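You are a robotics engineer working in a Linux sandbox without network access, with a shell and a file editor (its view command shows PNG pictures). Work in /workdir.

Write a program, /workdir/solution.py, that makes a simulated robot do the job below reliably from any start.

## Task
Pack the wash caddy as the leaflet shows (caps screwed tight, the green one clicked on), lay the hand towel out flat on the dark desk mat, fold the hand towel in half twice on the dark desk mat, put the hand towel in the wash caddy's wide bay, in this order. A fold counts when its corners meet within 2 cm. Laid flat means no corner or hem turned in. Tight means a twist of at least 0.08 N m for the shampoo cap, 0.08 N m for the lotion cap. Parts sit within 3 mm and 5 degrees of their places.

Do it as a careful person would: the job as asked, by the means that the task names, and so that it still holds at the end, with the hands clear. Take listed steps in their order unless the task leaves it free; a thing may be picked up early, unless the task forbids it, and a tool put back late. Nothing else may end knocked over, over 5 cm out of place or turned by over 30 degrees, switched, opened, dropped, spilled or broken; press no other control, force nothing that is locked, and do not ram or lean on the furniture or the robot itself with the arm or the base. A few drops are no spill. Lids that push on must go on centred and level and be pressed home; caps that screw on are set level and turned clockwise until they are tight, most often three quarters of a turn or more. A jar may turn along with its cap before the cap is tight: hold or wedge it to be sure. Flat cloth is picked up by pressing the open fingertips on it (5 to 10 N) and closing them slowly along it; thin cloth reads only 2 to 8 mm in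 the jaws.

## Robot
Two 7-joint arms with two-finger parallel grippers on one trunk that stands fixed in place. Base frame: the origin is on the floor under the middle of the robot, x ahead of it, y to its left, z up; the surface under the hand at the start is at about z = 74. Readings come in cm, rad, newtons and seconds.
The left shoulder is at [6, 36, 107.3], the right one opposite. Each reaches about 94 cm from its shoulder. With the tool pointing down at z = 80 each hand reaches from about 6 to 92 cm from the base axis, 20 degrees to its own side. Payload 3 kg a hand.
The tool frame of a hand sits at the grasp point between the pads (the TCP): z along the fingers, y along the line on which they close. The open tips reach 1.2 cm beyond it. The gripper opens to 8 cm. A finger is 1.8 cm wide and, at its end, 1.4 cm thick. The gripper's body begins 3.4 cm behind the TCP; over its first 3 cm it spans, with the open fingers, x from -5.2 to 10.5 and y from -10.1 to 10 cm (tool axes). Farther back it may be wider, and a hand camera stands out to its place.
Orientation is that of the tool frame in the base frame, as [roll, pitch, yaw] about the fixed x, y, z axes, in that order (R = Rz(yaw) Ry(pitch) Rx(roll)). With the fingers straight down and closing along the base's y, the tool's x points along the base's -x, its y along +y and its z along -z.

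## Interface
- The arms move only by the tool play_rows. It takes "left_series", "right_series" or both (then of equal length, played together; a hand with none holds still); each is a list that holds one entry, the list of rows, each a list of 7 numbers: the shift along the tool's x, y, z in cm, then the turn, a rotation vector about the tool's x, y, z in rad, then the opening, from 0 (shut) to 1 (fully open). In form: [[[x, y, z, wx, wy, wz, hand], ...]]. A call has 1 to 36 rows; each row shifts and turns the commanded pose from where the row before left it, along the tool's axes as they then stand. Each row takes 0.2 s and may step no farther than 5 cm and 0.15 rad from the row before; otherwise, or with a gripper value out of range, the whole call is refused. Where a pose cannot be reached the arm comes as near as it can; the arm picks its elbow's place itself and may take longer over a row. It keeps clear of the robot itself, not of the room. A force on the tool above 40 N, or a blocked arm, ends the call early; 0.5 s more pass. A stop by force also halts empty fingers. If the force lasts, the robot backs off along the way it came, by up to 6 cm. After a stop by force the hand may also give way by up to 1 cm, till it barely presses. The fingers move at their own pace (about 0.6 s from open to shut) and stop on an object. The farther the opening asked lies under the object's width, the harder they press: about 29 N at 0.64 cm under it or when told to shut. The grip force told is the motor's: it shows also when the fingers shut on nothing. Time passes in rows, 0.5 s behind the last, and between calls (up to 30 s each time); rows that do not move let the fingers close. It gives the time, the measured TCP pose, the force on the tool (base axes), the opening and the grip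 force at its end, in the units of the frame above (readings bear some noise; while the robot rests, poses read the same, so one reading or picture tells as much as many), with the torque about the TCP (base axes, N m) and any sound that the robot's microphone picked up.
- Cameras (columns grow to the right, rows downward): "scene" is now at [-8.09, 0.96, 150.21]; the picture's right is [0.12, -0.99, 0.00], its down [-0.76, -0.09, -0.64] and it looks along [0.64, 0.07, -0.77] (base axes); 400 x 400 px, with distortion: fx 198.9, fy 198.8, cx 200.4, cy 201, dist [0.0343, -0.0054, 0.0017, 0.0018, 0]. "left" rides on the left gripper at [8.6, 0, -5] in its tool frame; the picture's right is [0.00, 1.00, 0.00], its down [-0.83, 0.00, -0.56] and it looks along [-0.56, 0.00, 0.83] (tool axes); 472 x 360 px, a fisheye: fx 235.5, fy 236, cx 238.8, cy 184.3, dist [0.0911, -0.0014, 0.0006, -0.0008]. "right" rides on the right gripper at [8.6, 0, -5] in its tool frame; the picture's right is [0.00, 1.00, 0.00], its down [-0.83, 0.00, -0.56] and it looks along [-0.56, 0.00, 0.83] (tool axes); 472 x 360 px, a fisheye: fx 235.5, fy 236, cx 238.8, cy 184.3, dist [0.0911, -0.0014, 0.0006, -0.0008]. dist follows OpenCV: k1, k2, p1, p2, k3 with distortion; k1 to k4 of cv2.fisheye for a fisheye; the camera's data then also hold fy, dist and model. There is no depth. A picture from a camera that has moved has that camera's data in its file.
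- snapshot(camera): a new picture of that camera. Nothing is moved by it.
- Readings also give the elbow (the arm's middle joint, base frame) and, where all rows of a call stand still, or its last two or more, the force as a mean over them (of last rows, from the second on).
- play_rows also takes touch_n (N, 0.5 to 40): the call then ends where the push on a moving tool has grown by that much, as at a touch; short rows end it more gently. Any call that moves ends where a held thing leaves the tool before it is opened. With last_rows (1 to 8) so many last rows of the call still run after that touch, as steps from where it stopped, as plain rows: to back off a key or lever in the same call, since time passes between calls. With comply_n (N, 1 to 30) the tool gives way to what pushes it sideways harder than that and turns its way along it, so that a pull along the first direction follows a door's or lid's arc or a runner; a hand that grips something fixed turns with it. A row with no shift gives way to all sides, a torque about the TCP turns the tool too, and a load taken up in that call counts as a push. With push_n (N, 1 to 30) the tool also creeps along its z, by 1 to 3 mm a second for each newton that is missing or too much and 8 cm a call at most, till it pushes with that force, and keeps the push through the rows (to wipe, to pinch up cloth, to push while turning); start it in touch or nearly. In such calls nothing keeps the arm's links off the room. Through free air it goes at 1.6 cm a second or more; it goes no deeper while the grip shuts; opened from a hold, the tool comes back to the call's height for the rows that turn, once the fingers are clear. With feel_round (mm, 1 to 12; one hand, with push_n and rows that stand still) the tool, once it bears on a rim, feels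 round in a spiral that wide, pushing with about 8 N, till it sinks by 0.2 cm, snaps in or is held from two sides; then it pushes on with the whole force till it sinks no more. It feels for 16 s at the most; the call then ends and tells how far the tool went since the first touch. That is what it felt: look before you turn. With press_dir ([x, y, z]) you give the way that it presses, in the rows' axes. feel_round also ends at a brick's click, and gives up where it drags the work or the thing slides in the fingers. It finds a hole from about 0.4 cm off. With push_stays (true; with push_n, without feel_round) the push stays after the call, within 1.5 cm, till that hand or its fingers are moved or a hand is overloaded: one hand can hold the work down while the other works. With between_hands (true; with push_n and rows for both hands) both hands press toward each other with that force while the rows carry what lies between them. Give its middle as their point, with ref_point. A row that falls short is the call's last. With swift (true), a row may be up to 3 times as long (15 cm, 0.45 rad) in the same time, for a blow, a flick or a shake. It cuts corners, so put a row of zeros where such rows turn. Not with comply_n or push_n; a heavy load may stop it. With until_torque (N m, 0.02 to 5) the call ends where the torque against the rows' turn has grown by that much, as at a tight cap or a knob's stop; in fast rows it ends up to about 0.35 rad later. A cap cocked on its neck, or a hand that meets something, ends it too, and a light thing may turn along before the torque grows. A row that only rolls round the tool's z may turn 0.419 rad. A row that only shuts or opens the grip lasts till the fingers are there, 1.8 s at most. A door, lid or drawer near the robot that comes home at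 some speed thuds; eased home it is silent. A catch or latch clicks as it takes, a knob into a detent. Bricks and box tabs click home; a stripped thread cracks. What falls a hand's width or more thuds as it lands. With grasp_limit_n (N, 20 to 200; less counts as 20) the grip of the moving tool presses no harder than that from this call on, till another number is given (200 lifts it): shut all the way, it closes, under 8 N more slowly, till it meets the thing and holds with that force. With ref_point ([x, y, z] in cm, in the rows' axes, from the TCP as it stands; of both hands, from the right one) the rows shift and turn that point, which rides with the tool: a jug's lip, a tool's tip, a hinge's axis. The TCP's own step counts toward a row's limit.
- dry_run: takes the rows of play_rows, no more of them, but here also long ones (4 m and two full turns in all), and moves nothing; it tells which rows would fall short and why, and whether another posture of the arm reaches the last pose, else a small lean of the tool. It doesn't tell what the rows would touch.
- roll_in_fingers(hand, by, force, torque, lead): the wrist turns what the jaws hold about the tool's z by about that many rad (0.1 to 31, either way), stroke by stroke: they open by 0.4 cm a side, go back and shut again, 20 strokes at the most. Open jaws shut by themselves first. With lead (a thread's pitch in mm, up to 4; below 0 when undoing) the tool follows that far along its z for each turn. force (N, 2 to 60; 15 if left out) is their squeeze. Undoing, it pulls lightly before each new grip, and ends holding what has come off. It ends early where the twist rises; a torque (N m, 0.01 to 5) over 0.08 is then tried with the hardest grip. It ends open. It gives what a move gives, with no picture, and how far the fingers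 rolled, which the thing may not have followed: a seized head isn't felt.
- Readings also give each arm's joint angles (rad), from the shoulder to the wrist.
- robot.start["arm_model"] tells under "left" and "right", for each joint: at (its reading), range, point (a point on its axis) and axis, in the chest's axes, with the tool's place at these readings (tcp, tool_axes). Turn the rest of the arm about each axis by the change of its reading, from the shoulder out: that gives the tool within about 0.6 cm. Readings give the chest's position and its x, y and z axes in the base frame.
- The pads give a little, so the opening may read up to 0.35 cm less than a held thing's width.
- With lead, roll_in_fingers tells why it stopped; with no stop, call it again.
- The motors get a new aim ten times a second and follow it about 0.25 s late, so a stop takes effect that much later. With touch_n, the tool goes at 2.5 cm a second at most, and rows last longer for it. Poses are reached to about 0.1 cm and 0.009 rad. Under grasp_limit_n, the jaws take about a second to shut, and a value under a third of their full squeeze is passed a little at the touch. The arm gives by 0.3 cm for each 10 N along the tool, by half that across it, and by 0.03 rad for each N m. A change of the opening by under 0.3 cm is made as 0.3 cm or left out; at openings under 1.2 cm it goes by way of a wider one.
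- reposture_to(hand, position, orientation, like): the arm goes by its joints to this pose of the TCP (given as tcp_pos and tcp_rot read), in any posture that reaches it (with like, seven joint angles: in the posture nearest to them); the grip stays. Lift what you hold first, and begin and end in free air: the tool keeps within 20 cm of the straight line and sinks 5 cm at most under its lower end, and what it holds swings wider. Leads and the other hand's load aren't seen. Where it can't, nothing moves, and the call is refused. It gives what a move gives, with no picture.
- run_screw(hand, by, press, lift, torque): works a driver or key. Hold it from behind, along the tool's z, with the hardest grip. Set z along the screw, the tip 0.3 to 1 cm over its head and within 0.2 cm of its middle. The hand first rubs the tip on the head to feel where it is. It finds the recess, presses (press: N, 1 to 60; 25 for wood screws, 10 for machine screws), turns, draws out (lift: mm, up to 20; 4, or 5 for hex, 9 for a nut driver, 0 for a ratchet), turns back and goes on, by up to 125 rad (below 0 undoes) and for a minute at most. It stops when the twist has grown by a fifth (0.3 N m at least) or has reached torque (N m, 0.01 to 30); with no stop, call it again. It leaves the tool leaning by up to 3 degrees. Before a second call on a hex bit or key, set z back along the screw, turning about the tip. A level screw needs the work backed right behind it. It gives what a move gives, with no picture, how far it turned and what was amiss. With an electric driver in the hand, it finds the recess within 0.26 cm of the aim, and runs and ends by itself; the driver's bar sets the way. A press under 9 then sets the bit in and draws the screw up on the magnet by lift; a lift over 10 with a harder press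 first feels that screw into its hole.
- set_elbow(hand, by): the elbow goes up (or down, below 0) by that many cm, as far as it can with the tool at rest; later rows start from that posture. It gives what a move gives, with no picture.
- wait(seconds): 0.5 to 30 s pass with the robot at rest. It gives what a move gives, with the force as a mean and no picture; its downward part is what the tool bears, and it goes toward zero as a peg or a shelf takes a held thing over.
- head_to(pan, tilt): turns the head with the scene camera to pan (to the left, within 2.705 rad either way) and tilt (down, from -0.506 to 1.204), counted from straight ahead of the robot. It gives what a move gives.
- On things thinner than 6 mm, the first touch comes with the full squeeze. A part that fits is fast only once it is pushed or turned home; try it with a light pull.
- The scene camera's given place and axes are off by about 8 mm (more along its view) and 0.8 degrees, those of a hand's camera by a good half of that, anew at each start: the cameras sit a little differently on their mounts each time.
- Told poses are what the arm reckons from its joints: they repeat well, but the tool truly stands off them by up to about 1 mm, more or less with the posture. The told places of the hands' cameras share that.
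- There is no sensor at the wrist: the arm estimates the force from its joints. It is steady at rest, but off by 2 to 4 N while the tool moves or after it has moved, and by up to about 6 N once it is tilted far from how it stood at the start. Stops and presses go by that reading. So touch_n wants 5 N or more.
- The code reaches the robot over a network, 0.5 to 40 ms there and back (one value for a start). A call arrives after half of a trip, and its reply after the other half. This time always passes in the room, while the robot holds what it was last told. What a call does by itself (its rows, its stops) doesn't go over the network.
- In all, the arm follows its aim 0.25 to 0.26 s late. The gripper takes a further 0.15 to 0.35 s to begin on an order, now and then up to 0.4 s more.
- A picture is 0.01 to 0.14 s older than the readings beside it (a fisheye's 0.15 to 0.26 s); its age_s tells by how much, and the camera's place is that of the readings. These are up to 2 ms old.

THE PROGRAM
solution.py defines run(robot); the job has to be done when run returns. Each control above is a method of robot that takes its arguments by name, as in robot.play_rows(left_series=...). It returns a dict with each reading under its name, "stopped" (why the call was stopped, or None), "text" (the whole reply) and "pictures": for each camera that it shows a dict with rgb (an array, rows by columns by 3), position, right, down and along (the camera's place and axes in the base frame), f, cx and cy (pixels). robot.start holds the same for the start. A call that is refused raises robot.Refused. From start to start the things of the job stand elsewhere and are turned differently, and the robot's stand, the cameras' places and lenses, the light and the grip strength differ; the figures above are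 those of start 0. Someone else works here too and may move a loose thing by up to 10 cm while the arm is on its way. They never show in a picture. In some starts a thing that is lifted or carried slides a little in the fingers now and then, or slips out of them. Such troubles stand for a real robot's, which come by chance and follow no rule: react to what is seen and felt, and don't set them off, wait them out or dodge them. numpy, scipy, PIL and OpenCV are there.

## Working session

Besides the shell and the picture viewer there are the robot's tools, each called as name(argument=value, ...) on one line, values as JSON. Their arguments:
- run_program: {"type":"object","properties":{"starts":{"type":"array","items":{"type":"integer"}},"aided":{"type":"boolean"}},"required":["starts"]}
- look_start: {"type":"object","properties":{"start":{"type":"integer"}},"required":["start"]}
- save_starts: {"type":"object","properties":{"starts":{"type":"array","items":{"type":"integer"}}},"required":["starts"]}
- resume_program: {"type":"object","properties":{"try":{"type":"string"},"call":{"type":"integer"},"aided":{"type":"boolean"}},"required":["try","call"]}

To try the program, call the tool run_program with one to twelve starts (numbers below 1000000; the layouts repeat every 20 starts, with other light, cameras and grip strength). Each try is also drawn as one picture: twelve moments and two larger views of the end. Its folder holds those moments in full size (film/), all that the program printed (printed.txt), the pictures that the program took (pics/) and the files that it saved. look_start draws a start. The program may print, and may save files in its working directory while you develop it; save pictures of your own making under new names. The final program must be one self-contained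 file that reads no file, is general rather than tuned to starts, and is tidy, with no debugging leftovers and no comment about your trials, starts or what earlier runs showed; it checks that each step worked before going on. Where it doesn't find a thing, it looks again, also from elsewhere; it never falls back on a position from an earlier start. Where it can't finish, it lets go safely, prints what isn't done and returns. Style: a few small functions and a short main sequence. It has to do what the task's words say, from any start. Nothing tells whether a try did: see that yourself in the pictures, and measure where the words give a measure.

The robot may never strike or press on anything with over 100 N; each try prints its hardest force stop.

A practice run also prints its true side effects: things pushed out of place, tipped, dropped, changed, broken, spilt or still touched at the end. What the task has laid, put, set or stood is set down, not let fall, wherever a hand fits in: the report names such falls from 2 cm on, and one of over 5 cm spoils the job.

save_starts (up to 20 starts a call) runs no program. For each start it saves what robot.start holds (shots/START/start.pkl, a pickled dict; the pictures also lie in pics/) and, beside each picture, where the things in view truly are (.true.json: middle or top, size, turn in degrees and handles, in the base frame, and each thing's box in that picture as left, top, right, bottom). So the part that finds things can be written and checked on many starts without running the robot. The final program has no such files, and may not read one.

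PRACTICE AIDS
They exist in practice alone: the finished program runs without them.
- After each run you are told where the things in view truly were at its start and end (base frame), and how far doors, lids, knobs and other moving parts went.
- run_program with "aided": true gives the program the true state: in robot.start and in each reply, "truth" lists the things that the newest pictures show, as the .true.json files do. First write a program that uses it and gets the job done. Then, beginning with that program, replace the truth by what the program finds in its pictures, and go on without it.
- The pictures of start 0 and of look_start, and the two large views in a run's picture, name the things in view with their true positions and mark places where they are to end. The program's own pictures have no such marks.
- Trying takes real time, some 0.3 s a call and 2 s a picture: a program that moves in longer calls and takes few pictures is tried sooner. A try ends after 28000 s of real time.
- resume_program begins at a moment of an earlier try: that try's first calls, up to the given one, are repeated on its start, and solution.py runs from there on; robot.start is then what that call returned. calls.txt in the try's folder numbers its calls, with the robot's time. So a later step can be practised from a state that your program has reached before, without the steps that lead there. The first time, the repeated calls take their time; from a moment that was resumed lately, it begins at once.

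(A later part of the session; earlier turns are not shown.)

run_program(starts=[40,41,43,45,46,49,50,51,52,53,57,59], aided=true)

```text
start 40: the program ran to its end; ended at 412 s after 165 calls; force stops 0; side effects: none; picture: runs/026_start40/film.png
truly, at the start (base frame, cm): shampoo bottle middle [45.0, -27.8, 79.4], turned -90.0 degrees; lotion bottle middle [62.0, -27.8, 79.4], turned -90.0 degrees; mist bottle middle [53.5, -27.8, 80.2], turned -90.0 degrees; shampoo cap middle [53.5, -34.5, 75.4], turned -90.0 degrees; lotion cap middle [45.0, -34.5, 75.4], turned -90.0 degrees; mist cap middle [62.0, -34.5, 76.2], turned -90.0 degrees; hand towel middle [54.9, 31.5, 76.6], its own corners [[47.3, 41.1, 74.3], [59.6, 38.6, 74.3], [69.5, 27.6, 74.6], [53.3, 38.6, 76.8]], 23% lying open; dark desk mat top [58.5, 9.0, 74.0], turned -90.0 degrees; wash caddy's wide bay top [53.5, -2.4, 74.6], turned -90.0 degrees; bottle tray middle [53.5, -31.0, 74.6], turned -90.0 degrees; wash caddy middle [53.5, -7.0, 76.3], turned -90.0 degrees; wash caddy leaflet middle [81.2, -4.0, 87.3], turned -86.0 degrees
truly, at the end (base frame, cm): shampoo bottle middle [45.0, -27.8, 79.4], turned -90.0 degrees; lotion bottle middle [62.0, -27.8, 79.4], turned -90.0 degrees; mist bottle middle [53.5, -27.8, 80.2], turned -90.0 degrees; shampoo cap middle [53.5, -34.5, 75.4], turned -90.0 degrees; lotion cap middle [45.0, -34.5, 75.4], turned -90.0 degrees; mist cap middle [62.0, -34.5, 76.2], turned -90.0 degrees; hand towel middle [52.1, -2.3, 75.9], its own corners [[43.9, -9.9, 76.2], [43.8, -9.5, 77.2], [42.7, -9.4, 74.9], [42.9, -9.7, 75.6]], 25% lying open; dark desk mat top [58.5, 9.0, 74.0], turned -90.0 degrees; wash caddy's wide bay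 top [53.5, -2.4, 74.6], turned -90.0 degrees; wash caddy middle [53.5, -7.0, 76.3], turned -90.0 degrees; bottle tray middle [53.5, -31.0, 74.6], turned -90.0 degrees; wash caddy leaflet middle [81.2, -4.0, 87.3], turned -86.0 degrees
truly, parts that move: socket bar switch turns from -6 (shut) to 6 (open) degrees: -6 at the start, -6 to -6 on the way, -6 at the end

start 41: the program ran to its end; ended at 350 s after 148 calls; force stops 0; side effects: none; picture: runs/026_start41/film.png
truly, at the start (base frame, cm): shampoo bottle middle [50.0, -42.8, 79.4], turned -90.0 degrees; lotion bottle middle [67.0, -42.8, 79.4], turned -90.0 degrees; mist bottle middle [58.5, -42.8, 80.2], turned -90.0 degrees; shampoo cap middle [58.5, -49.5, 75.4], turned -90.0 degrees; lotion cap middle [50.0, -49.5, 75.4], turned -90.0 degrees; mist cap middle [67.0, -49.5, 76.2], turned -90.0 degrees; hand towel middle [59.9, 16.5, 76.6], its own corners [[52.3, 26.1, 74.3], [64.6, 23.6, 74.3], [74.5, 12.6, 74.6], [58.3, 23.6, 76.8]], 23% lying open; dark desk mat top [63.5, -6.0, 74.0], turned -90.0 degrees; wash caddy's wide bay top [58.5, -17.4, 74.6], turned -90.0 degrees; wash caddy middle [58.5, -22.0, 76.3], turned -90.0 degrees; bottle tray middle [58.5, -46.0, 74.6], turned -90.0 degrees
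truly, at the end (base frame, cm): shampoo bottle middle [50.0, -42.8, 79.4], turned -90.0 degrees; lotion bottle middle [67.0, -42.8, 79.4], turned -90.0 degrees; mist bottle middle [58.5, -42.8, 80.2], turned -90.0 degrees; shampoo cap middle [58.5, -49.5, 75.4], turned -90.0 degrees; lotion cap middle [50.0, -49.5, 75.4], turned -90.0 degrees; mist cap middle [67.0, -49.5, 76.2], turned -90.0 degrees; hand towel middle [57.3, -16.8, 75.9], its own corners [[48.3, -24.6, 75.8], [48.4, -22.3, 76.1], [47.8, -23.6, 75.5], [48.1, -24.9, 75.3]], 27% lying open; dark desk mat top [63.5, -6.0, 74.0], turned -90.0 degrees; wash caddy's wide bay top [58.5, -17.4, 74.6], turned -90.0 degrees; wash caddy middle [58.5, -22.0, 76.3], turned -90.0 degrees; bottle tray middle [58.5, -46.0, 74.6], turned -90.0 degrees; wash caddy leaflet middle [86.7, -20.3, 87.3], turned -92.0 degrees
truly, parts that move: socket bar switch turns from -6 (shut) to 6 (open) degrees: -6 at the start, -6 to -6 on the way, -6 at the end

start 43: the program ran to its end; ended at 398 s after 163 calls; force stops 0; side effects: none; picture: runs/026_start43/film.png
truly, at the start (base frame, cm): shampoo bottle middle [45.0, -47.8, 79.4], turned -90.0 degrees; lotion bottle middle [62.0, -47.8, 79.4], turned -90.0 degrees; mist bottle middle [53.5, -47.8, 80.2], turned -90.0 degrees; shampoo cap middle [53.5, -54.5, 75.4], turned -90.0 degrees; lotion cap middle [45.0, -54.5, 75.4], turned -90.0 degrees; mist cap middle [62.0, -54.5, 76.2], turned -90.0 degrees; hand towel middle [54.9, 11.5, 76.6], its own corners [[47.3, 21.1, 74.3], [59.6, 18.6, 74.3], [69.5, 7.6, 74.6], [53.3, 18.6, 76.8]], 23% lying open; dark desk mat top [58.5, -11.0, 74.0], turned -90.0 degrees; wash caddy's wide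 bay top [53.5, -22.4, 74.6], turned -90.0 degrees; wash caddy middle [53.5, -27.0, 76.3], turned -90.0 degrees; bottle tray middle [53.5, -51.0, 74.6], turned -90.0 degrees; wash caddy leaflet middle [82.9, -26.4, 87.3], turned -93.0 degrees; socket bar switch middle [93.9, 14.8, 82.1], turned to -6.0 degrees (shut -6.0, open 6.0)
truly, at the end (base frame, cm): shampoo bottle middle [45.0, -47.8, 79.4], turned -90.0 degrees; lotion bottle middle [62.0, -47.8, 79.4], turned -90.0 degrees; mist bottle middle [53.5, -47.8, 80.2], turned -90.0 degrees; shampoo cap middle [53.5, -54.5, 75.4], turned -90.0 degrees; lotion cap middle [45.0, -54.5, 75.4], turned -90.0 degrees; mist cap middle [62.0, -54.5, 76.2], turned -90.0 degrees; hand towel middle [51.7, -22.0, 76.2], its own corners [[44.9, -30.2, 75.3], [43.7, -28.5, 75.4], [42.9, -29.1, 74.9], [47.2, -21.5, 74.8]], 24% lying open; dark desk mat top [58.5, -11.0, 74.0], turned -90.0 degrees; wash caddy's wide bay top [53.5, -22.4, 74.6], turned -90.0 degrees; wash caddy middle [53.5, -27.0, 76.3], turned -90.0 degrees; bottle tray middle [53.5, -51.0, 74.6], turned -90.0 degrees; wash caddy leaflet middle [82.9, -26.4, 87.3], turned -93.0 degrees
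truly, parts that move: socket bar switch turns from -6 (shut) to 6 (open) degrees: -6 at the start, -6 to -6 on the way, -6 at the end
the pinch got no cloth

start 45: the program ran to its end; ended at 311 s after 131 calls; force stops 0; side effects: none; picture: runs/026_start45/film.png
truly, at the start (base frame, cm): shampoo bottle middle [45.0, -32.8, 79.4], turned -90.0 degrees; lotion bottle middle [62.0, -32.8, 79.4], turned -90.0 degrees; mist bottle middle [53.5, -32.8, 80.2], turned -90.0 degrees; shampoo cap middle [53.5, -39.5, 75.4], turned -90.0 degrees; lotion cap middle [45.0, -39.5, 75.4], turned -90.0 degrees; mist cap middle [62.0, -39.5, 76.2], turned -90.0 degrees; hand towel middle [54.9, 26.5, 76.6], its own corners [[47.3, 36.1, 74.3], [59.6, 33.6, 74.3], [69.5, 22.6, 74.6], [53.3, 33.6, 76.8]], 23% lying open; dark desk mat top [58.5, 4.0, 74.0], turned -90.0 degrees; wash caddy's wide bay top [53.5, -7.4, 74.6], turned -90.0 degrees; wash caddy leaflet middle [81.5, -9.9, 87.3], turned -86.0 degrees; wash caddy middle [53.5, -12.0, 76.3], turned -90.0 degrees; bottle tray middle [53.5, -36.0, 74.6], turned -90.0 degrees
truly, at the end (base frame, cm): shampoo bottle middle [45.0, -32.8, 79.4], turned -90.0 degrees; lotion bottle middle [62.0, -32.8, 79.4], turned -90.0 degrees; mist bottle middle [53.5, -32.8, 80.2], turned -90.0 degrees; shampoo cap middle [53.5, -39.5, 75.4], turned -90.0 degrees; lotion cap middle [45.0, -39.5, 75.4], turned -90.0 degrees; mist cap middle [62.0, -39.5, 76.2], turned -90.0 degrees; hand towel middle [52.3, -7.7, 75.8], its own corners [[42.4, -15.0, 76.1], [43.8, -15.0, 76.8], [43.2, -14.9, 74.9], [43.0, -15.0, 75.5]], 26% lying open; dark desk mat top [58.5, 4.0, 74.0], turned -90.0 degrees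; wash caddy's wide bay top [53.5, -7.4, 74.6], turned -90.0 degrees; wash caddy middle [53.5, -12.0, 76.3], turned -90.0 degrees; bottle tray middle [53.5, -36.0, 74.6], turned -90.0 degrees; wash caddy leaflet middle [81.5, -9.9, 87.3], turned -86.0 degrees
truly, parts that move: socket bar switch turns from -6 (shut) to 6 (open) degrees: -6 at the start, -6 to -6 on the way, -6 at the end

start 46: the program ran to its end; ended at 311 s after 133 calls; force stops 0; side effects: none; picture: runs/026_start46/film.png
truly, at the start (base frame, cm): shampoo bottle middle [35.0, -47.8, 79.4], turned -90.0 degrees; lotion bottle middle [52.0, -47.8, 79.4], turned -90.0 degrees; mist bottle middle [43.5, -47.8, 80.2], turned -90.0 degrees; shampoo cap middle [43.5, -54.5, 75.4], turned -90.0 degrees; lotion cap middle [35.0, -54.5, 75.4], turned -90.0 degrees; mist cap middle [52.0, -54.5, 76.2], turned -90.0 degrees; hand towel middle [44.9, 11.5, 76.6], its own corners [[37.3, 21.1, 74.3], [49.6, 18.6, 74.3], [59.5, 7.6, 74.6], [43.3, 18.6, 76.8]], 23% lying open; dark desk mat top [48.5, -11.0, 74.0], turned -90.0 degrees; wash caddy's wide bay top [43.5, -22.4, 74.6], turned -90.0 degrees; socket bar switch middle [83.9, 14.8, 82.1], turned to -6.0 degrees (shut -6.0, open 6.0); wash caddy leaflet middle [71.5, -25.4, 87.3], turned -92.0 degrees; bottle tray middle [43.5, -51.0, 74.6], turned -90.0 degrees; wash caddy middle [43.5, -27.0, 76.3], turned -90.0 degrees
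truly, at the end (base frame, cm): shampoo bottle middle [35.0, -47.8, 79.4], turned -90.0 degrees; lotion bottle middle [52.0, -47.8, 79.4], turned -90.0 degrees; mist bottle middle [43.5, -47.8, 80.2], turned -90.0 degrees; shampoo cap middle [43.5, -54.5, 75.4], turned -90.0 degrees; lotion cap middle [35.0, -54.5, 75.4], turned -90.0 degrees; mist cap middle [52.0, -54.5, 76.2], turned -90.0 degrees; hand towel middle [42.7, -22.0, 75.8], its own corners [[33.4, -29.3, 75.9], [33.1, -28.8, 77.1], [33.8, -29.4, 74.9], [33.5, -28.7, 75.4]], 26% lying open; dark desk mat top [48.5, -11.0, 74.0], turned -90.0 degrees; wash caddy's wide bay top [43.5, -22.4, 74.6], turned -90.0 degrees; wash caddy middle [43.5, -27.0, 76.3], turned -90.0 degrees; bottle tray middle [43.5, -51.0, 74.6], turned -90.0 degrees; wash caddy leaflet middle [71.5, -25.4, 87.3], turned -92.0 degrees
truly, parts that move: socket bar switch turns from -6 (shut) to 6 (open) degrees: -6 at the start, -6 to -6 on the way, -6 at the end

start 49: the program ran to its end; ended at 315 s after 133 calls; force stops 0; side effects: none; picture: runs/026_start49/film.png
truly, at the start (base frame, cm): shampoo bottle middle [35.0, -32.8, 79.4], turned -90.0 degrees; lotion bottle middle [52.0, -32.8, 79.4], turned -90.0 degrees; mist bottle middle [43.5, -32.8, 80.2], turned -90.0 degrees; shampoo cap middle [43.5, -39.5, 75.4], turned -90.0 degrees; lotion cap middle [35.0, -39.5, 75.4], turned -90.0 degrees; mist cap middle [52.0, -39.5, 76.2], turned -90.0 degrees; hand towel middle [44.9, 26.5, 76.6], its own corners [[37.3, 36.1, 74.3], [49.6, 33.6, 74.3], [59.5, 22.6, 74.6], [43.3, 33.6, 76.8]], 23% lying open; dark desk mat top [48.5, 4.0, 74.0], turned -90.0 degrees; wash caddy's wide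 bay top [43.5, -7.4, 74.6], turned -90.0 degrees; wash caddy middle [43.5, -12.0, 76.3], turned -90.0 degrees; wash caddy leaflet middle [70.5, -13.0, 87.3], turned -90.0 degrees; bottle tray middle [43.5, -36.0, 74.6], turned -90.0 degrees; socket bar switch middle [83.9, 29.8, 82.1], turned to -6.0 degrees (shut -6.0, open 6.0)
truly, at the end (base frame, cm): shampoo bottle middle [35.0, -32.8, 79.4], turned -90.0 degrees; lotion bottle middle [52.0, -32.8, 79.4], turned -90.0 degrees; mist bottle middle [43.5, -32.8, 80.2], turned -90.0 degrees; shampoo cap middle [43.5, -39.5, 75.4], turned -90.0 degrees; lotion cap middle [35.0, -39.5, 75.4], turned -90.0 degrees; mist cap middle [52.0, -39.5, 76.2], turned -90.0 degrees; hand towel middle [42.9, -6.6, 75.8], its own corners [[33.3, -13.9, 75.9], [33.1, -13.1, 77.2], [33.8, -13.9, 74.9], [33.5, -13.3, 75.4]], 25% lying open; dark desk mat top [48.5, 4.0, 74.0], turned -90.0 degrees; wash caddy's wide bay top [43.5, -7.4, 74.6], turned -90.0 degrees; wash caddy middle [43.5, -12.0, 76.3], turned -90.0 degrees; bottle tray middle [43.5, -36.0, 74.6], turned -90.0 degrees; wash caddy leaflet middle [70.5, -13.0, 87.3], turned -90.0 degrees
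truly, parts that move: socket bar switch turns from -6 (shut) to 6 (open) degrees: -6 at the start, -6 to -6 on the way, -6 at the end

start 50: the program ran to its end; ended at 400 s after 165 calls; force stops 0; side effects: none; picture: runs/026_start50/film.png
truly, at the start (base frame, cm): shampoo bottle middle [45.0, -37.8, 79.4], turned -90.0 degrees; lotion bottle middle [62.0, -37.8, 79.4], turned -90.0 degrees; mist bottle middle [53.5, -37.8, 80.2], turned -90.0 degrees; shampoo cap middle [53.5, -44.5, 75.4], turned -90.0 degrees; lotion cap middle [45.0, -44.5, 75.4], turned -90.0 degrees; mist cap middle [62.0, -44.5, 76.2], turned -90.0 degrees; hand towel middle [54.9, 21.5, 76.6], its own corners [[47.3, 31.1, 74.3], [59.6, 28.6, 74.3], [69.5, 17.6, 74.6], [53.3, 28.6, 76.8]], 23% lying open; dark desk mat top [58.5, -1.0, 74.0], turned -90.0 degrees; wash caddy's wide bay top [53.5, -12.4, 74.6], turned -90.0 degrees; bottle tray middle [53.5, -41.0, 74.6], turned -90.0 degrees; wash caddy middle [53.5, -17.0, 76.3], turned -90.0 degrees; wash caddy leaflet middle [82.9, -13.6, 87.3], turned -82.0 degrees; socket bar switch middle [93.9, 24.8, 82.1], turned to -6.0 degrees (shut -6.0, open 6.0)
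truly, at the end (base frame, cm): shampoo bottle middle [45.0, -37.8, 79.4], turned -90.0 degrees; lotion bottle middle [62.0, -37.8, 79.4], turned -90.0 degrees; mist bottle middle [53.5, -37.8, 80.2], turned -90.0 degrees; shampoo cap middle [53.5, -44.5, 75.4], turned -90.0 degrees; lotion cap middle [45.0, -44.5, 75.4], turned -90.0 degrees; mist cap middle [62.0, -44.5, 76.2], turned -90.0 degrees; hand towel middle [53.3, -12.3, 75.8], its own corners [[44.7, -20.2, 76.1], [45.2, -19.9, 77.2], [43.4, -19.2, 74.9], [43.7, -19.0, 75.8]], 26% lying open; dark desk mat top [58.5, -1.0, 74.0], turned -90.0 degrees; wash caddy's wide bay top [53.5, -12.4, 74.6], turned -90.0 degrees; wash caddy middle [53.5, -17.0, 76.3], turned -90.0 degrees; bottle tray middle [53.5, -41.0, 74.6], turned -90.0 degrees; wash caddy leaflet middle [82.9, -13.6, 87.3], turned -82.0 degrees
truly, parts that move: socket bar switch turns from -6 (shut) to 6 (open) degrees: -6 at the start, -6 to -6 on the way, -6 at the end

start 51: the program ran to its end; ended at 451 s after 179 calls; force stops 0; side effects: none; picture: runs/026_start51/film.png
truly, at the start (base frame, cm): shampoo bottle middle [40.0, -37.8, 79.4], turned -90.0 degrees; lotion bottle middle [57.0, -37.8, 79.4], turned -90.0 degrees; mist bottle middle [48.5, -37.8, 80.2], turned -90.0 degrees; shampoo cap middle [48.5, -44.5, 75.4], turned -90.0 degrees; lotion cap middle [40.0, -44.5, 75.4], turned -90.0 degrees; mist cap middle [57.0, -44.5, 76.2], turned -90.0 degrees; hand towel middle [49.9, 21.5, 76.6], its own corners [[42.3, 31.1, 74.3], [54.6, 28.6, 74.3], [64.5, 17.6, 74.6], [48.3, 28.6, 76.8]], 23% lying open; dark desk mat top [53.5, -1.0, 74.0], turned -90.0 degrees; wash caddy's wide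 bay top [48.5, -12.4, 74.6], turned -90.0 degrees; bottle tray middle [48.5, -41.0, 74.6], turned -90.0 degrees; wash caddy middle [48.5, -17.0, 76.3], turned -90.0 degrees; wash caddy leaflet middle [77.7, -14.3, 87.3], turned -93.0 degrees; socket bar switch middle [88.9, 24.8, 82.1], turned to -6.0 degrees (shut -6.0, open 6.0)
truly, at the end (base frame, cm): shampoo bottle middle [40.0, -37.8, 79.4], turned -90.0 degrees; lotion bottle middle [57.0, -37.8, 79.4], turned -90.0 degrees; mist bottle middle [48.5, -37.8, 80.2], turned -90.0 degrees; shampoo cap middle [48.5, -44.5, 75.4], turned -90.0 degrees; lotion cap middle [40.0, -44.5, 75.4], turned -90.0 degrees; mist cap middle [57.0, -44.5, 76.2], turned -90.0 degrees; hand towel middle [48.0, -11.9, 75.8], its own corners [[38.6, -19.1, 76.0], [38.5, -18.7, 77.4], [39.0, -19.2, 74.9], [38.4, -18.3, 75.5]], 26% lying open; dark desk mat top [53.5, -1.0, 74.0], turned -90.0 degrees; wash caddy's wide bay top [48.5, -12.4, 74.6], turned -90.0 degrees; wash caddy middle [48.5, -17.0, 76.3], turned -90.0 degrees; bottle tray middle [48.5, -41.0, 74.6], turned -90.0 degrees; wash caddy leaflet middle [77.7, -14.3, 87.3], turned -93.0 degrees
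truly, parts that move: socket bar switch turns from -6 (shut) to 6 (open) degrees: -6 at the start, -6 to -6 on the way, -6 at the end

start 52: the program ran to its end; ended at 303 s after 131 calls; force stops 0; side effects: none; picture: runs/026_start52/film.png
truly, at the start (base frame, cm): shampoo bottle middle [40.0, -37.8, 79.4], turned -90.0 degrees; lotion bottle middle [57.0, -37.8, 79.4], turned -90.0 degrees; mist bottle middle [48.5, -37.8, 80.2], turned -90.0 degrees; shampoo cap middle [48.5, -44.5, 75.4], turned -90.0 degrees; lotion cap middle [40.0, -44.5, 75.4], turned -90.0 degrees; mist cap middle [57.0, -44.5, 76.2], turned -90.0 degrees; hand towel middle [49.9, 21.5, 76.6], its own corners [[42.3, 31.1, 74.3], [54.6, 28.6, 74.3], [64.5, 17.6, 74.6], [48.3, 28.6, 76.8]], 23% lying open; dark desk mat top [53.5, -1.0, 74.0], turned -90.0 degrees; wash caddy's wide bay top [48.5, -12.4, 74.6], turned -90.0 degrees; socket bar switch middle [88.9, 24.8, 82.1], turned to -6.0 degrees (shut -6.0, open 6.0); wash caddy middle [48.5, -17.0, 76.3], turned -90.0 degrees; wash caddy leaflet middle [77.9, -14.7, 87.3], turned -93.0 degrees; bottle tray middle [48.5, -41.0, 74.6], turned -90.0 degrees
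truly, at the end (base frame, cm): shampoo bottle middle [40.0, -37.8, 79.4], turned -90.0 degrees; lotion bottle middle [57.0, -37.8, 79.4], turned -90.0 degrees; mist bottle middle [48.5, -37.8, 80.2], turned -90.0 degrees; shampoo cap middle [48.5, -44.5, 75.4], turned -90.0 degrees; lotion cap middle [40.0, -44.5, 75.4], turned -90.0 degrees; mist cap middle [57.0, -44.5, 76.2], turned -90.0 degrees; hand towel middle [48.7, -12.1, 75.8], its own corners [[39.7, -18.8, 76.2], [39.4, -17.3, 77.3], [39.0, -19.9, 75.0], [38.8, -19.0, 75.8]], 26% lying open; dark desk mat top [53.5, -1.0, 74.0], turned -90.0 degrees; wash caddy's wide bay top [48.5, -12.4, 74.6], turned -90.0 degrees; wash caddy middle [48.5, -17.0, 76.3], turned -90.0 degrees; bottle tray middle [48.5, -41.0, 74.6], turned -90.0 degrees; wash caddy leaflet middle [77.9, -14.7, 87.3], turned -93.0 degrees
truly, parts that move: socket bar switch turns from -6 (shut) to 6 (open) degrees: -6 at the start, -6 to -6 on the way, -6 at the end

start 53: the program ran to its end; ended at 322 s after 132 calls; force stops 0; side effects: none; picture: runs/026_start53/film.png
truly, at the start (base frame, cm): shampoo bottle middle [35.0, -37.8, 79.4], turned -90.0 degrees; lotion bottle middle [52.0, -37.8, 79.4], turned -90.0 degrees; mist bottle middle [43.5, -37.8, 80.2], turned -90.0 degrees; shampoo cap middle [43.5, -44.5, 75.4], turned -90.0 degrees; lotion cap middle [35.0, -44.5, 75.4], turned -90.0 degrees; mist cap middle [52.0, -44.5, 76.2], turned -90.0 degrees; hand towel middle [44.9, 21.5, 76.6], its own corners [[37.3, 31.1, 74.3], [49.6, 28.6, 74.3], [59.5, 17.6, 74.6], [43.3, 28.6, 76.8]], 23% lying open; dark desk mat top [48.5, -1.0, 74.0], turned -90.0 degrees; wash caddy's wide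 bay top [43.5, -12.4, 74.6], turned -90.0 degrees; bottle tray middle [43.5, -41.0, 74.6], turned -90.0 degrees; wash caddy middle [43.5, -17.0, 76.3], turned -90.0 degrees; wash caddy leaflet middle [71.8, -15.1, 87.3], turned -84.0 degrees; socket bar switch middle [83.9, 24.8, 82.1], turned to -6.0 degrees (shut -6.0, open 6.0)
truly, at the end (base frame, cm): shampoo bottle middle [35.0, -37.8, 79.4], turned -90.0 degrees; lotion bottle middle [52.0, -37.8, 79.4], turned -90.0 degrees; mist bottle middle [43.5, -37.8, 80.2], turned -90.0 degrees; shampoo cap middle [43.5, -44.5, 75.4], turned -90.0 degrees; lotion cap middle [35.0, -44.5, 75.4], turned -90.0 degrees; mist cap middle [52.0, -44.5, 76.2], turned -90.0 degrees; hand towel middle [42.8, -12.4, 75.9], its own corners [[33.7, -19.9, 76.0], [33.6, -19.3, 77.3], [34.1, -20.3, 75.1], [33.7, -19.5, 75.5]], 26% lying open; dark desk mat top [48.5, -1.0, 74.0], turned -90.0 degrees; wash caddy's wide bay top [43.5, -12.4, 74.6], turned -90.0 degrees; wash caddy middle [43.5, -17.0, 76.3], turned -90.0 degrees; bottle tray middle [43.5, -41.0, 74.6], turned -90.0 degrees; wash caddy leaflet middle [71.8, -15.1, 87.3], turned -84.0 degrees
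truly, parts that move: socket bar switch turns from -6 (shut) to 6 (open) degrees: -6 at the start, -6 to -6 on the way, -6 at the end

start 57: the program ran to its end; ended at 312 s after 131 calls; force stops 0; side effects: none; picture: runs/026_start57/film.png
truly, at the start (base frame, cm): shampoo bottle middle [45.0, -37.8, 79.4], turned -90.0 degrees; lotion bottle middle [62.0, -37.8, 79.4], turned -90.0 degrees; mist bottle middle [53.5, -37.8, 80.2], turned -90.0 degrees; shampoo cap middle [53.5, -44.5, 75.4], turned -90.0 degrees; lotion cap middle [45.0, -44.5, 75.4], turned -90.0 degrees; mist cap middle [62.0, -44.5, 76.2], turned -90.0 degrees; hand towel middle [54.9, 21.5, 76.6], its own corners [[47.3, 31.1, 74.3], [59.6, 28.6, 74.3], [69.5, 17.6, 74.6], [53.3, 28.6, 76.8]], 23% lying open; dark desk mat top [58.5, -1.0, 74.0], turned -90.0 degrees; wash caddy's wide bay top [53.5, -12.4, 74.6], turned -90.0 degrees; wash caddy middle [53.5, -17.0, 76.3], turned -90.0 degrees; wash caddy leaflet middle [80.3, -14.6, 87.3], turned -91.0 degrees; bottle tray middle [53.5, -41.0, 74.6], turned -90.0 degrees
truly, at the end (base frame, cm): shampoo bottle middle [45.0, -37.8, 79.4], turned -90.0 degrees; lotion bottle middle [62.0, -37.8, 79.4], turned -90.0 degrees; mist bottle middle [53.5, -37.8, 80.2], turned -90.0 degrees; shampoo cap middle [53.5, -44.5, 75.4], turned -90.0 degrees; lotion cap middle [45.0, -44.5, 75.4], turned -90.0 degrees; mist cap middle [62.0, -44.5, 76.2], turned -90.0 degrees; hand towel middle [53.0, -12.5, 75.8], its own corners [[43.6, -19.7, 76.0], [44.0, -19.1, 77.3], [44.0, -20.1, 74.9], [43.9, -19.9, 75.5]], 25% lying open; dark desk mat top [58.5, -1.0, 74.0], turned -90.0 degrees; wash caddy's wide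 bay top [53.5, -12.4, 74.6], turned -90.0 degrees; wash caddy middle [53.5, -17.0, 76.3], turned -90.0 degrees; bottle tray middle [53.5, -41.0, 74.6], turned -90.0 degrees; wash caddy leaflet middle [80.3, -14.6, 87.3], turned -91.0 degrees
truly, parts that move: socket bar switch turns from -6 (shut) to 6 (open) degrees: -6 at the start, -6 to -6 on the way, -6 at the end

start 59: the program ran to its end; ended at 318 s after 130 calls; force stops 0; side effects: none; picture: runs/026_start59/film.png
truly, at the start (base frame, cm): shampoo bottle middle [50.0, -47.8, 79.4], turned -90.0 degrees; lotion bottle middle [67.0, -47.8, 79.4], turned -90.0 degrees; mist bottle middle [58.5, -47.8, 80.2], turned -90.0 degrees; shampoo cap middle [58.5, -54.5, 75.4], turned -90.0 degrees; lotion cap middle [50.0, -54.5, 75.4], turned -90.0 degrees; mist cap middle [67.0, -54.5, 76.2], turned -90.0 degrees; hand towel middle [59.9, 11.5, 76.6], its own corners [[52.3, 21.1, 74.3], [64.6, 18.6, 74.3], [74.5, 7.6, 74.6], [58.3, 18.6, 76.8]], 23% lying open; dark desk mat top [63.5, -11.0, 74.0], turned -90.0 degrees; wash caddy's wide bay top [58.5, -22.4, 74.6], turned -90.0 degrees; bottle tray middle [58.5, -51.0, 74.6], turned -90.0 degrees; wash caddy middle [58.5, -27.0, 76.3], turned -90.0 degrees; socket bar switch middle [98.9, 14.8, 82.1], turned to -6.0 degrees (shut -6.0, open 6.0)
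truly, at the end (base frame, cm): shampoo bottle middle [50.0, -47.8, 79.4], turned -90.0 degrees; lotion bottle middle [67.0, -47.8, 79.4], turned -90.0 degrees; mist bottle middle [58.5, -47.8, 80.2], turned -90.0 degrees; shampoo cap middle [58.5, -54.5, 75.4], turned -90.0 degrees; lotion cap middle [50.0, -54.5, 75.4], turned -90.0 degrees; mist cap middle [67.0, -54.5, 76.2], turned -90.0 degrees; hand towel middle [57.9, -22.8, 76.0], its own corners [[50.4, -31.0, 76.8], [49.6, -31.3, 76.2], [50.0, -30.9, 75.6], [50.4, -31.3, 74.9]], 24% lying open; dark desk mat top [63.5, -11.0, 74.0], turned -90.0 degrees; wash caddy's wide bay top [58.5, -22.4, 74.6], turned -90.0 degrees; wash caddy middle [58.5, -27.0, 76.3], turned -90.0 degrees; bottle tray middle [58.5, -51.0, 74.6], turned -90.0 degrees; wash caddy leaflet middle [87.0, -24.2, 87.3], turned -83.0 degrees
truly, parts that move: socket bar switch turns from -6 (shut) to 6 (open) degrees: -6 at the start, -6 to -6 on the way, -6 at the end
```

```bash
cd /workdir; python3 st.py 026 | sed -E 's/flat\([^)]*\) //'; python3 xl.py 026 -v | cut -c1-200; for s in 40 41 43 45 46 49 50 51 52 53 57 59; do echo $s $(grep FOLDED runs/026_start$s/log.txt | cut -c8- | tr '\n' '|') $(grep PINCH runs/026_start$s/log.txt | tail -3 | cut -c6- | tr '\n' ' '); done; python3 zc.py 026 1 40 41 43 45 46 49 50 51 52 53 57 59
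```

```text
40 hdhhhhFFB sk-0.1 F1 R(-0.1,-0.5,1.5) L(0.0,-1.2,2.5) | F2 C(0.0,-0.5)B(0.4,-0.2)A(0.1,-0.1) z2.5 M0.5 | F3 C(0.3,0.2)B(0.5,1.2)A(0.1,1.1) z2.3 M1.3
41 hdhhhFFB sk0.0 F1 R(-1.0,0.1,1.8) L(-1.0,-2.1,1.1) | F2 C(-0.9,0.0)B(-1.7,0.1)A(-0.4,-0.1) z1.4 M1.7 | F3 C(-1.3,-0.3)B(-2.6,0.3)A(-0.3,0.2) z0.8 M2.6
43 hdhhF[the pinch got no cloth]hFFB sk-0.2 F1 R(-0.8,-0.2,2.7) L(0.1,-1.2,1.7) | F2 C(0.0,-0.3)B(0.1,-0.2)A(0.0,-0.1) z2.0 M0.3 | F3 C(7.6,-4.3)B(7.0,-3.5)A(8.7,-2.3) z0.6 M9.0
45 hdhhFFB sk0.2 F1 R(0.2,0.1,1.8) L(-0.0,-0.8,1.9) | F2 C(0.4,0.1)B(0.1,-0.7)A(0.3,-0.0) z1.7 M0.9 | F3 C(0.1,-0.2)B(0.1,-0.8)A(0.1,0.6) z1.9 M1.4
46 hdfhFFB sk0.3 F1 R(-0.5,-0.6,1.9) L(-0.3,-1.2,2.5) | F2 C(-0.6,-0.7)B(0.3,-0.5)A(0.0,-0.3) z2.4 M0.9 | F3 C(-0.7,-0.3)B(-0.1,-0.4)A(-0.6,-0.7) z2.2 M0.9
49 hdhhFFB sk0.6 F1 R(-0.4,-0.5,1.7) L(0.3,-1.3,2.1) | F2 C(-0.4,-0.5)B(0.2,-0.6)A(-0.4,-0.6) z2.4 M0.7 | F3 C(-0.6,-0.3)B(0.0,-0.5)A(-0.8,-0.7) z2.3 M1.1
50 hdhhhhFFB sk0.1 F1 R(-0.7,-0.1,2.1) L(0.0,-1.1,2.3) | F2 C(-0.3,-0.2)B(0.9,0.1)A(0.7,0.3) z2.4 M1.2 | F3 C(-0.2,0.3)B(1.0,1.3)A(0.7,1.8) z2.3 M1.9
51 hdhhdhhFFB sk-0.1 F1 R(-0.4,-0.5,1.6) L(0.2,-1.5,2.2) | F2 C(-0.4,-0.6)B(0.3,-0.3)A(-0.3,-0.5) z2.6 M0.8 | F3 C(-0.9,-0.6)B(-0.1,-0.4)A(-0.5,-0.5) z2.5 M1.1
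52 hdhhFFB sk0.3 F1 R(-0.8,-0.4,1.5) L(0.7,-1.6,2.1) | F2 C(-0.6,-0.5)B(-0.5,-0.6)A(-1.6,-0.5) z2.7 M1.7 | F3 C(-0.9,-0.2)B(-1.1,0.7)A(-2.6,0.4) z2.3 M2.6
53 hdhhFFB sk0.3 F1 R(-0.1,-0.5,1.6) L(-0.1,-1.0,2.3) | F2 C(0.0,-0.5)B(0.4,-0.6)A(0.2,-0.4) z2.4 M0.7 | F3 C(-0.8,-0.4)B(-0.4,-0.4)A(-1.0,-0.5) z2.2 M1.1
57 hdhhFFB sk0.2 F1 R(-0.4,-0.4,1.5) L(0.3,-1.4,2.1) | F2 C(-0.3,-0.4)B(-0.1,-0.5)A(-0.5,-0.4) z2.5 M0.6 | F3 C(-0.2,-0.1)B(-0.4,-0.4)A(-1.0,0.0) z2.4 M1.0
59 hdhhFFB sk-0.2 F1 R(-0.6,-1.0,1.7) L(1.0,-1.6,1.8) | F2 C(-0.4,-1.1)B(0.2,-1.6)A(-1.1,-1.3) z2.1 M1.7 | F3 C(-0.4,-0.4)B(0.0,-0.8)A(-0.3,0.0) z1.9 M0.9
40 lat3=2.6 d3=2.5 pre (-0.0,-0.5)( 0.4,-0.2)( 0.1,-0.1) b1.4( 0.2, 0.7)( 0.0, 1.5)(-0.1, 1.2)
41 lat3=2.6 d3=2.5 pre (-0.9, 0.0)(-1.7, 0.2)(-0.4,-0.1) b2.6(-0.4,-0.4)(-0.9,-0.2)( 0.0,-0.1)
43 lat3=2.6 d3=2.5 pre ( 0.0,-0.3)( 0.1,-0.2)( 0.0,-0.1) b9.2( 8.0,-3.4)( 7.2,-2.8)( 9.0,-1.9)
45 lat3=2.6 d3=2.5 pre ( 0.4, 0.1)( 0.1,-0.7)( 0.3,-0.0) b1.3(-0.2,-0.3)( 0.2,-0.3)(-0.2, 0.3)
46 lat3=2.6 d3=2.5 pre (-0.6,-0.7)( 0.2,-0.5)( 0.0,-0.3) b1.0(-0.1, 0.3)(-0.2,-0.0)(-0.5,-0.6)
49 lat3=2.6 d3=2.5 pre (-0.4,-0.5)( 0.2,-0.6)(-0.4,-0.6) b1.4(-0.1, 0.1)(-0.1, 0.0)(-0.5,-0.5)
50 lat3=2.6 d3=2.5 pre (-0.3,-0.2)( 0.9, 0.0)( 0.7, 0.2) b2.1( 0.1, 0.5)( 0.1, 1.3)(-0.3, 1.9)
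51 lat3=2.6 d3=2.5 pre (-0.5,-0.6)( 0.3,-0.3)(-0.3,-0.5) b1.0(-0.4, 0.1)(-0.3, 0.0)(-0.3,-0.1)
52 lat3=2.6 d3=2.5 pre (-0.6,-0.5)(-0.5,-0.6)(-1.6,-0.5) b2.5(-0.3, 0.2)(-0.6, 1.0)(-0.9, 0.6)
53 lat3=2.6 d3=2.5 pre ( 0.0,-0.5)( 0.4,-0.6)( 0.2,-0.4) b1.0(-0.7, 0.1)(-0.7, 0.2)(-1.1,-0.1)
57 lat3=2.6 d3=2.5 pre (-0.3,-0.4)(-0.1,-0.5)(-0.5,-0.4) b0.8( 0.1, 0.3)(-0.1,-0.1)(-0.3, 0.2)
59 lat3=2.6 d3=2.5 pre (-0.4,-1.1)( 0.2,-1.6)(-1.1,-1.3) b0.9( 0.1, 0.6)(-0.1, 0.7)( 0.8, 1.1)
('Xb', -9, 0) 12 all( 1.5, 0.5) CBA (-0.1, 0.1)(-0.1, 0.0)(-0.3, 0.0) sd ( 2.3, 1.0, 2.1, 1.1, 2.6, 0.9) Mch,M ( 1.0, 1.3)
('Xb', 2.6, 2.5) 12 all( 1.5, 0.5) CBA (-0.1, 0.1)(-0.1, 0.0)(-0.3, 0.0) sd ( 2.3, 1.0, 2.1, 1.1, 2.6, 0.9) Mch,M ( 1.0, 1.3)
40 [14.31, 43.0] 0.51 0.0| [14.79, 20.95] 0.26 0.0| [14.65, 20.75] 0.25 0.0| [0.46, 0.43] [0.72] [1.66]
41 [15.02, 42.45] 0.53 9.32| [15.63, 20.99] 0.26 0.0| [15.2, 21.0] 0.25 0.0| [0.45, 0.28] [0.7] [1.75]
43 [13.99, 42.78] 0.51 0.0| [14.83, 21.04] 0.26 0.0| [15.07, 20.57] 0.24 6.0| [0.51, 0.55] [0.74] [1.52]
45 [14.04, 42.6] 0.51 0.0| [14.47, 22.0] 0.27 0.28| [14.28, 21.16] 0.26 0.0| [0.49, 0.65] [1.25] [1.9]
46 [14.53, 43.07] 0.52 0.0| [14.92, 21.69] 0.27 0.0| [14.31, 21.47] 0.26 0.08| [0.44, 0.44] [0.71] [1.97]
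49 [14.45, 43.18] 0.51 0.0| [14.4, 21.79] 0.26 0.0| [14.3, 21.05] 0.26 0.0| [0.42, 0.42] [0.69] [1.82]
50 [14.55, 43.21] 0.52 0.0| [15.19, 21.21] 0.27 0.0| [15.46, 20.57] 0.26 0.0| [0.43, 0.41] [0.68] [1.73]
51 [14.55, 42.91] 0.51 0.0| [14.64, 21.6] 0.26 0.0| [14.29, 20.95] 0.25 0.0| [0.58, 0.41] [0.74] [1.75]
52 [14.88, 43.07] 0.51 0.0| [14.43, 21.23] 0.25 0.0| [14.56, 21.2] 0.25 0.0| [0.46, 0.39] [0.74] [1.68]
53 [14.39, 42.99] 0.51 0.0| [14.69, 21.39] 0.27 0.0| [14.41, 21.09] 0.25 0.44| [0.42, 0.42] [0.74] [1.87]
57 [14.6, 42.98] 0.51 0.0| [14.47, 21.51] 0.26 0.0| [14.21, 20.67] 0.25 0.64| [0.46, 0.42] [0.67] [1.86]
59 [14.68, 43.01] 0.51 0.0| [14.4, 21.45] 0.26 0.0| [14.76, 20.76] 0.25 0.0| [0.42, 0.44] [0.66] [1.76]
```

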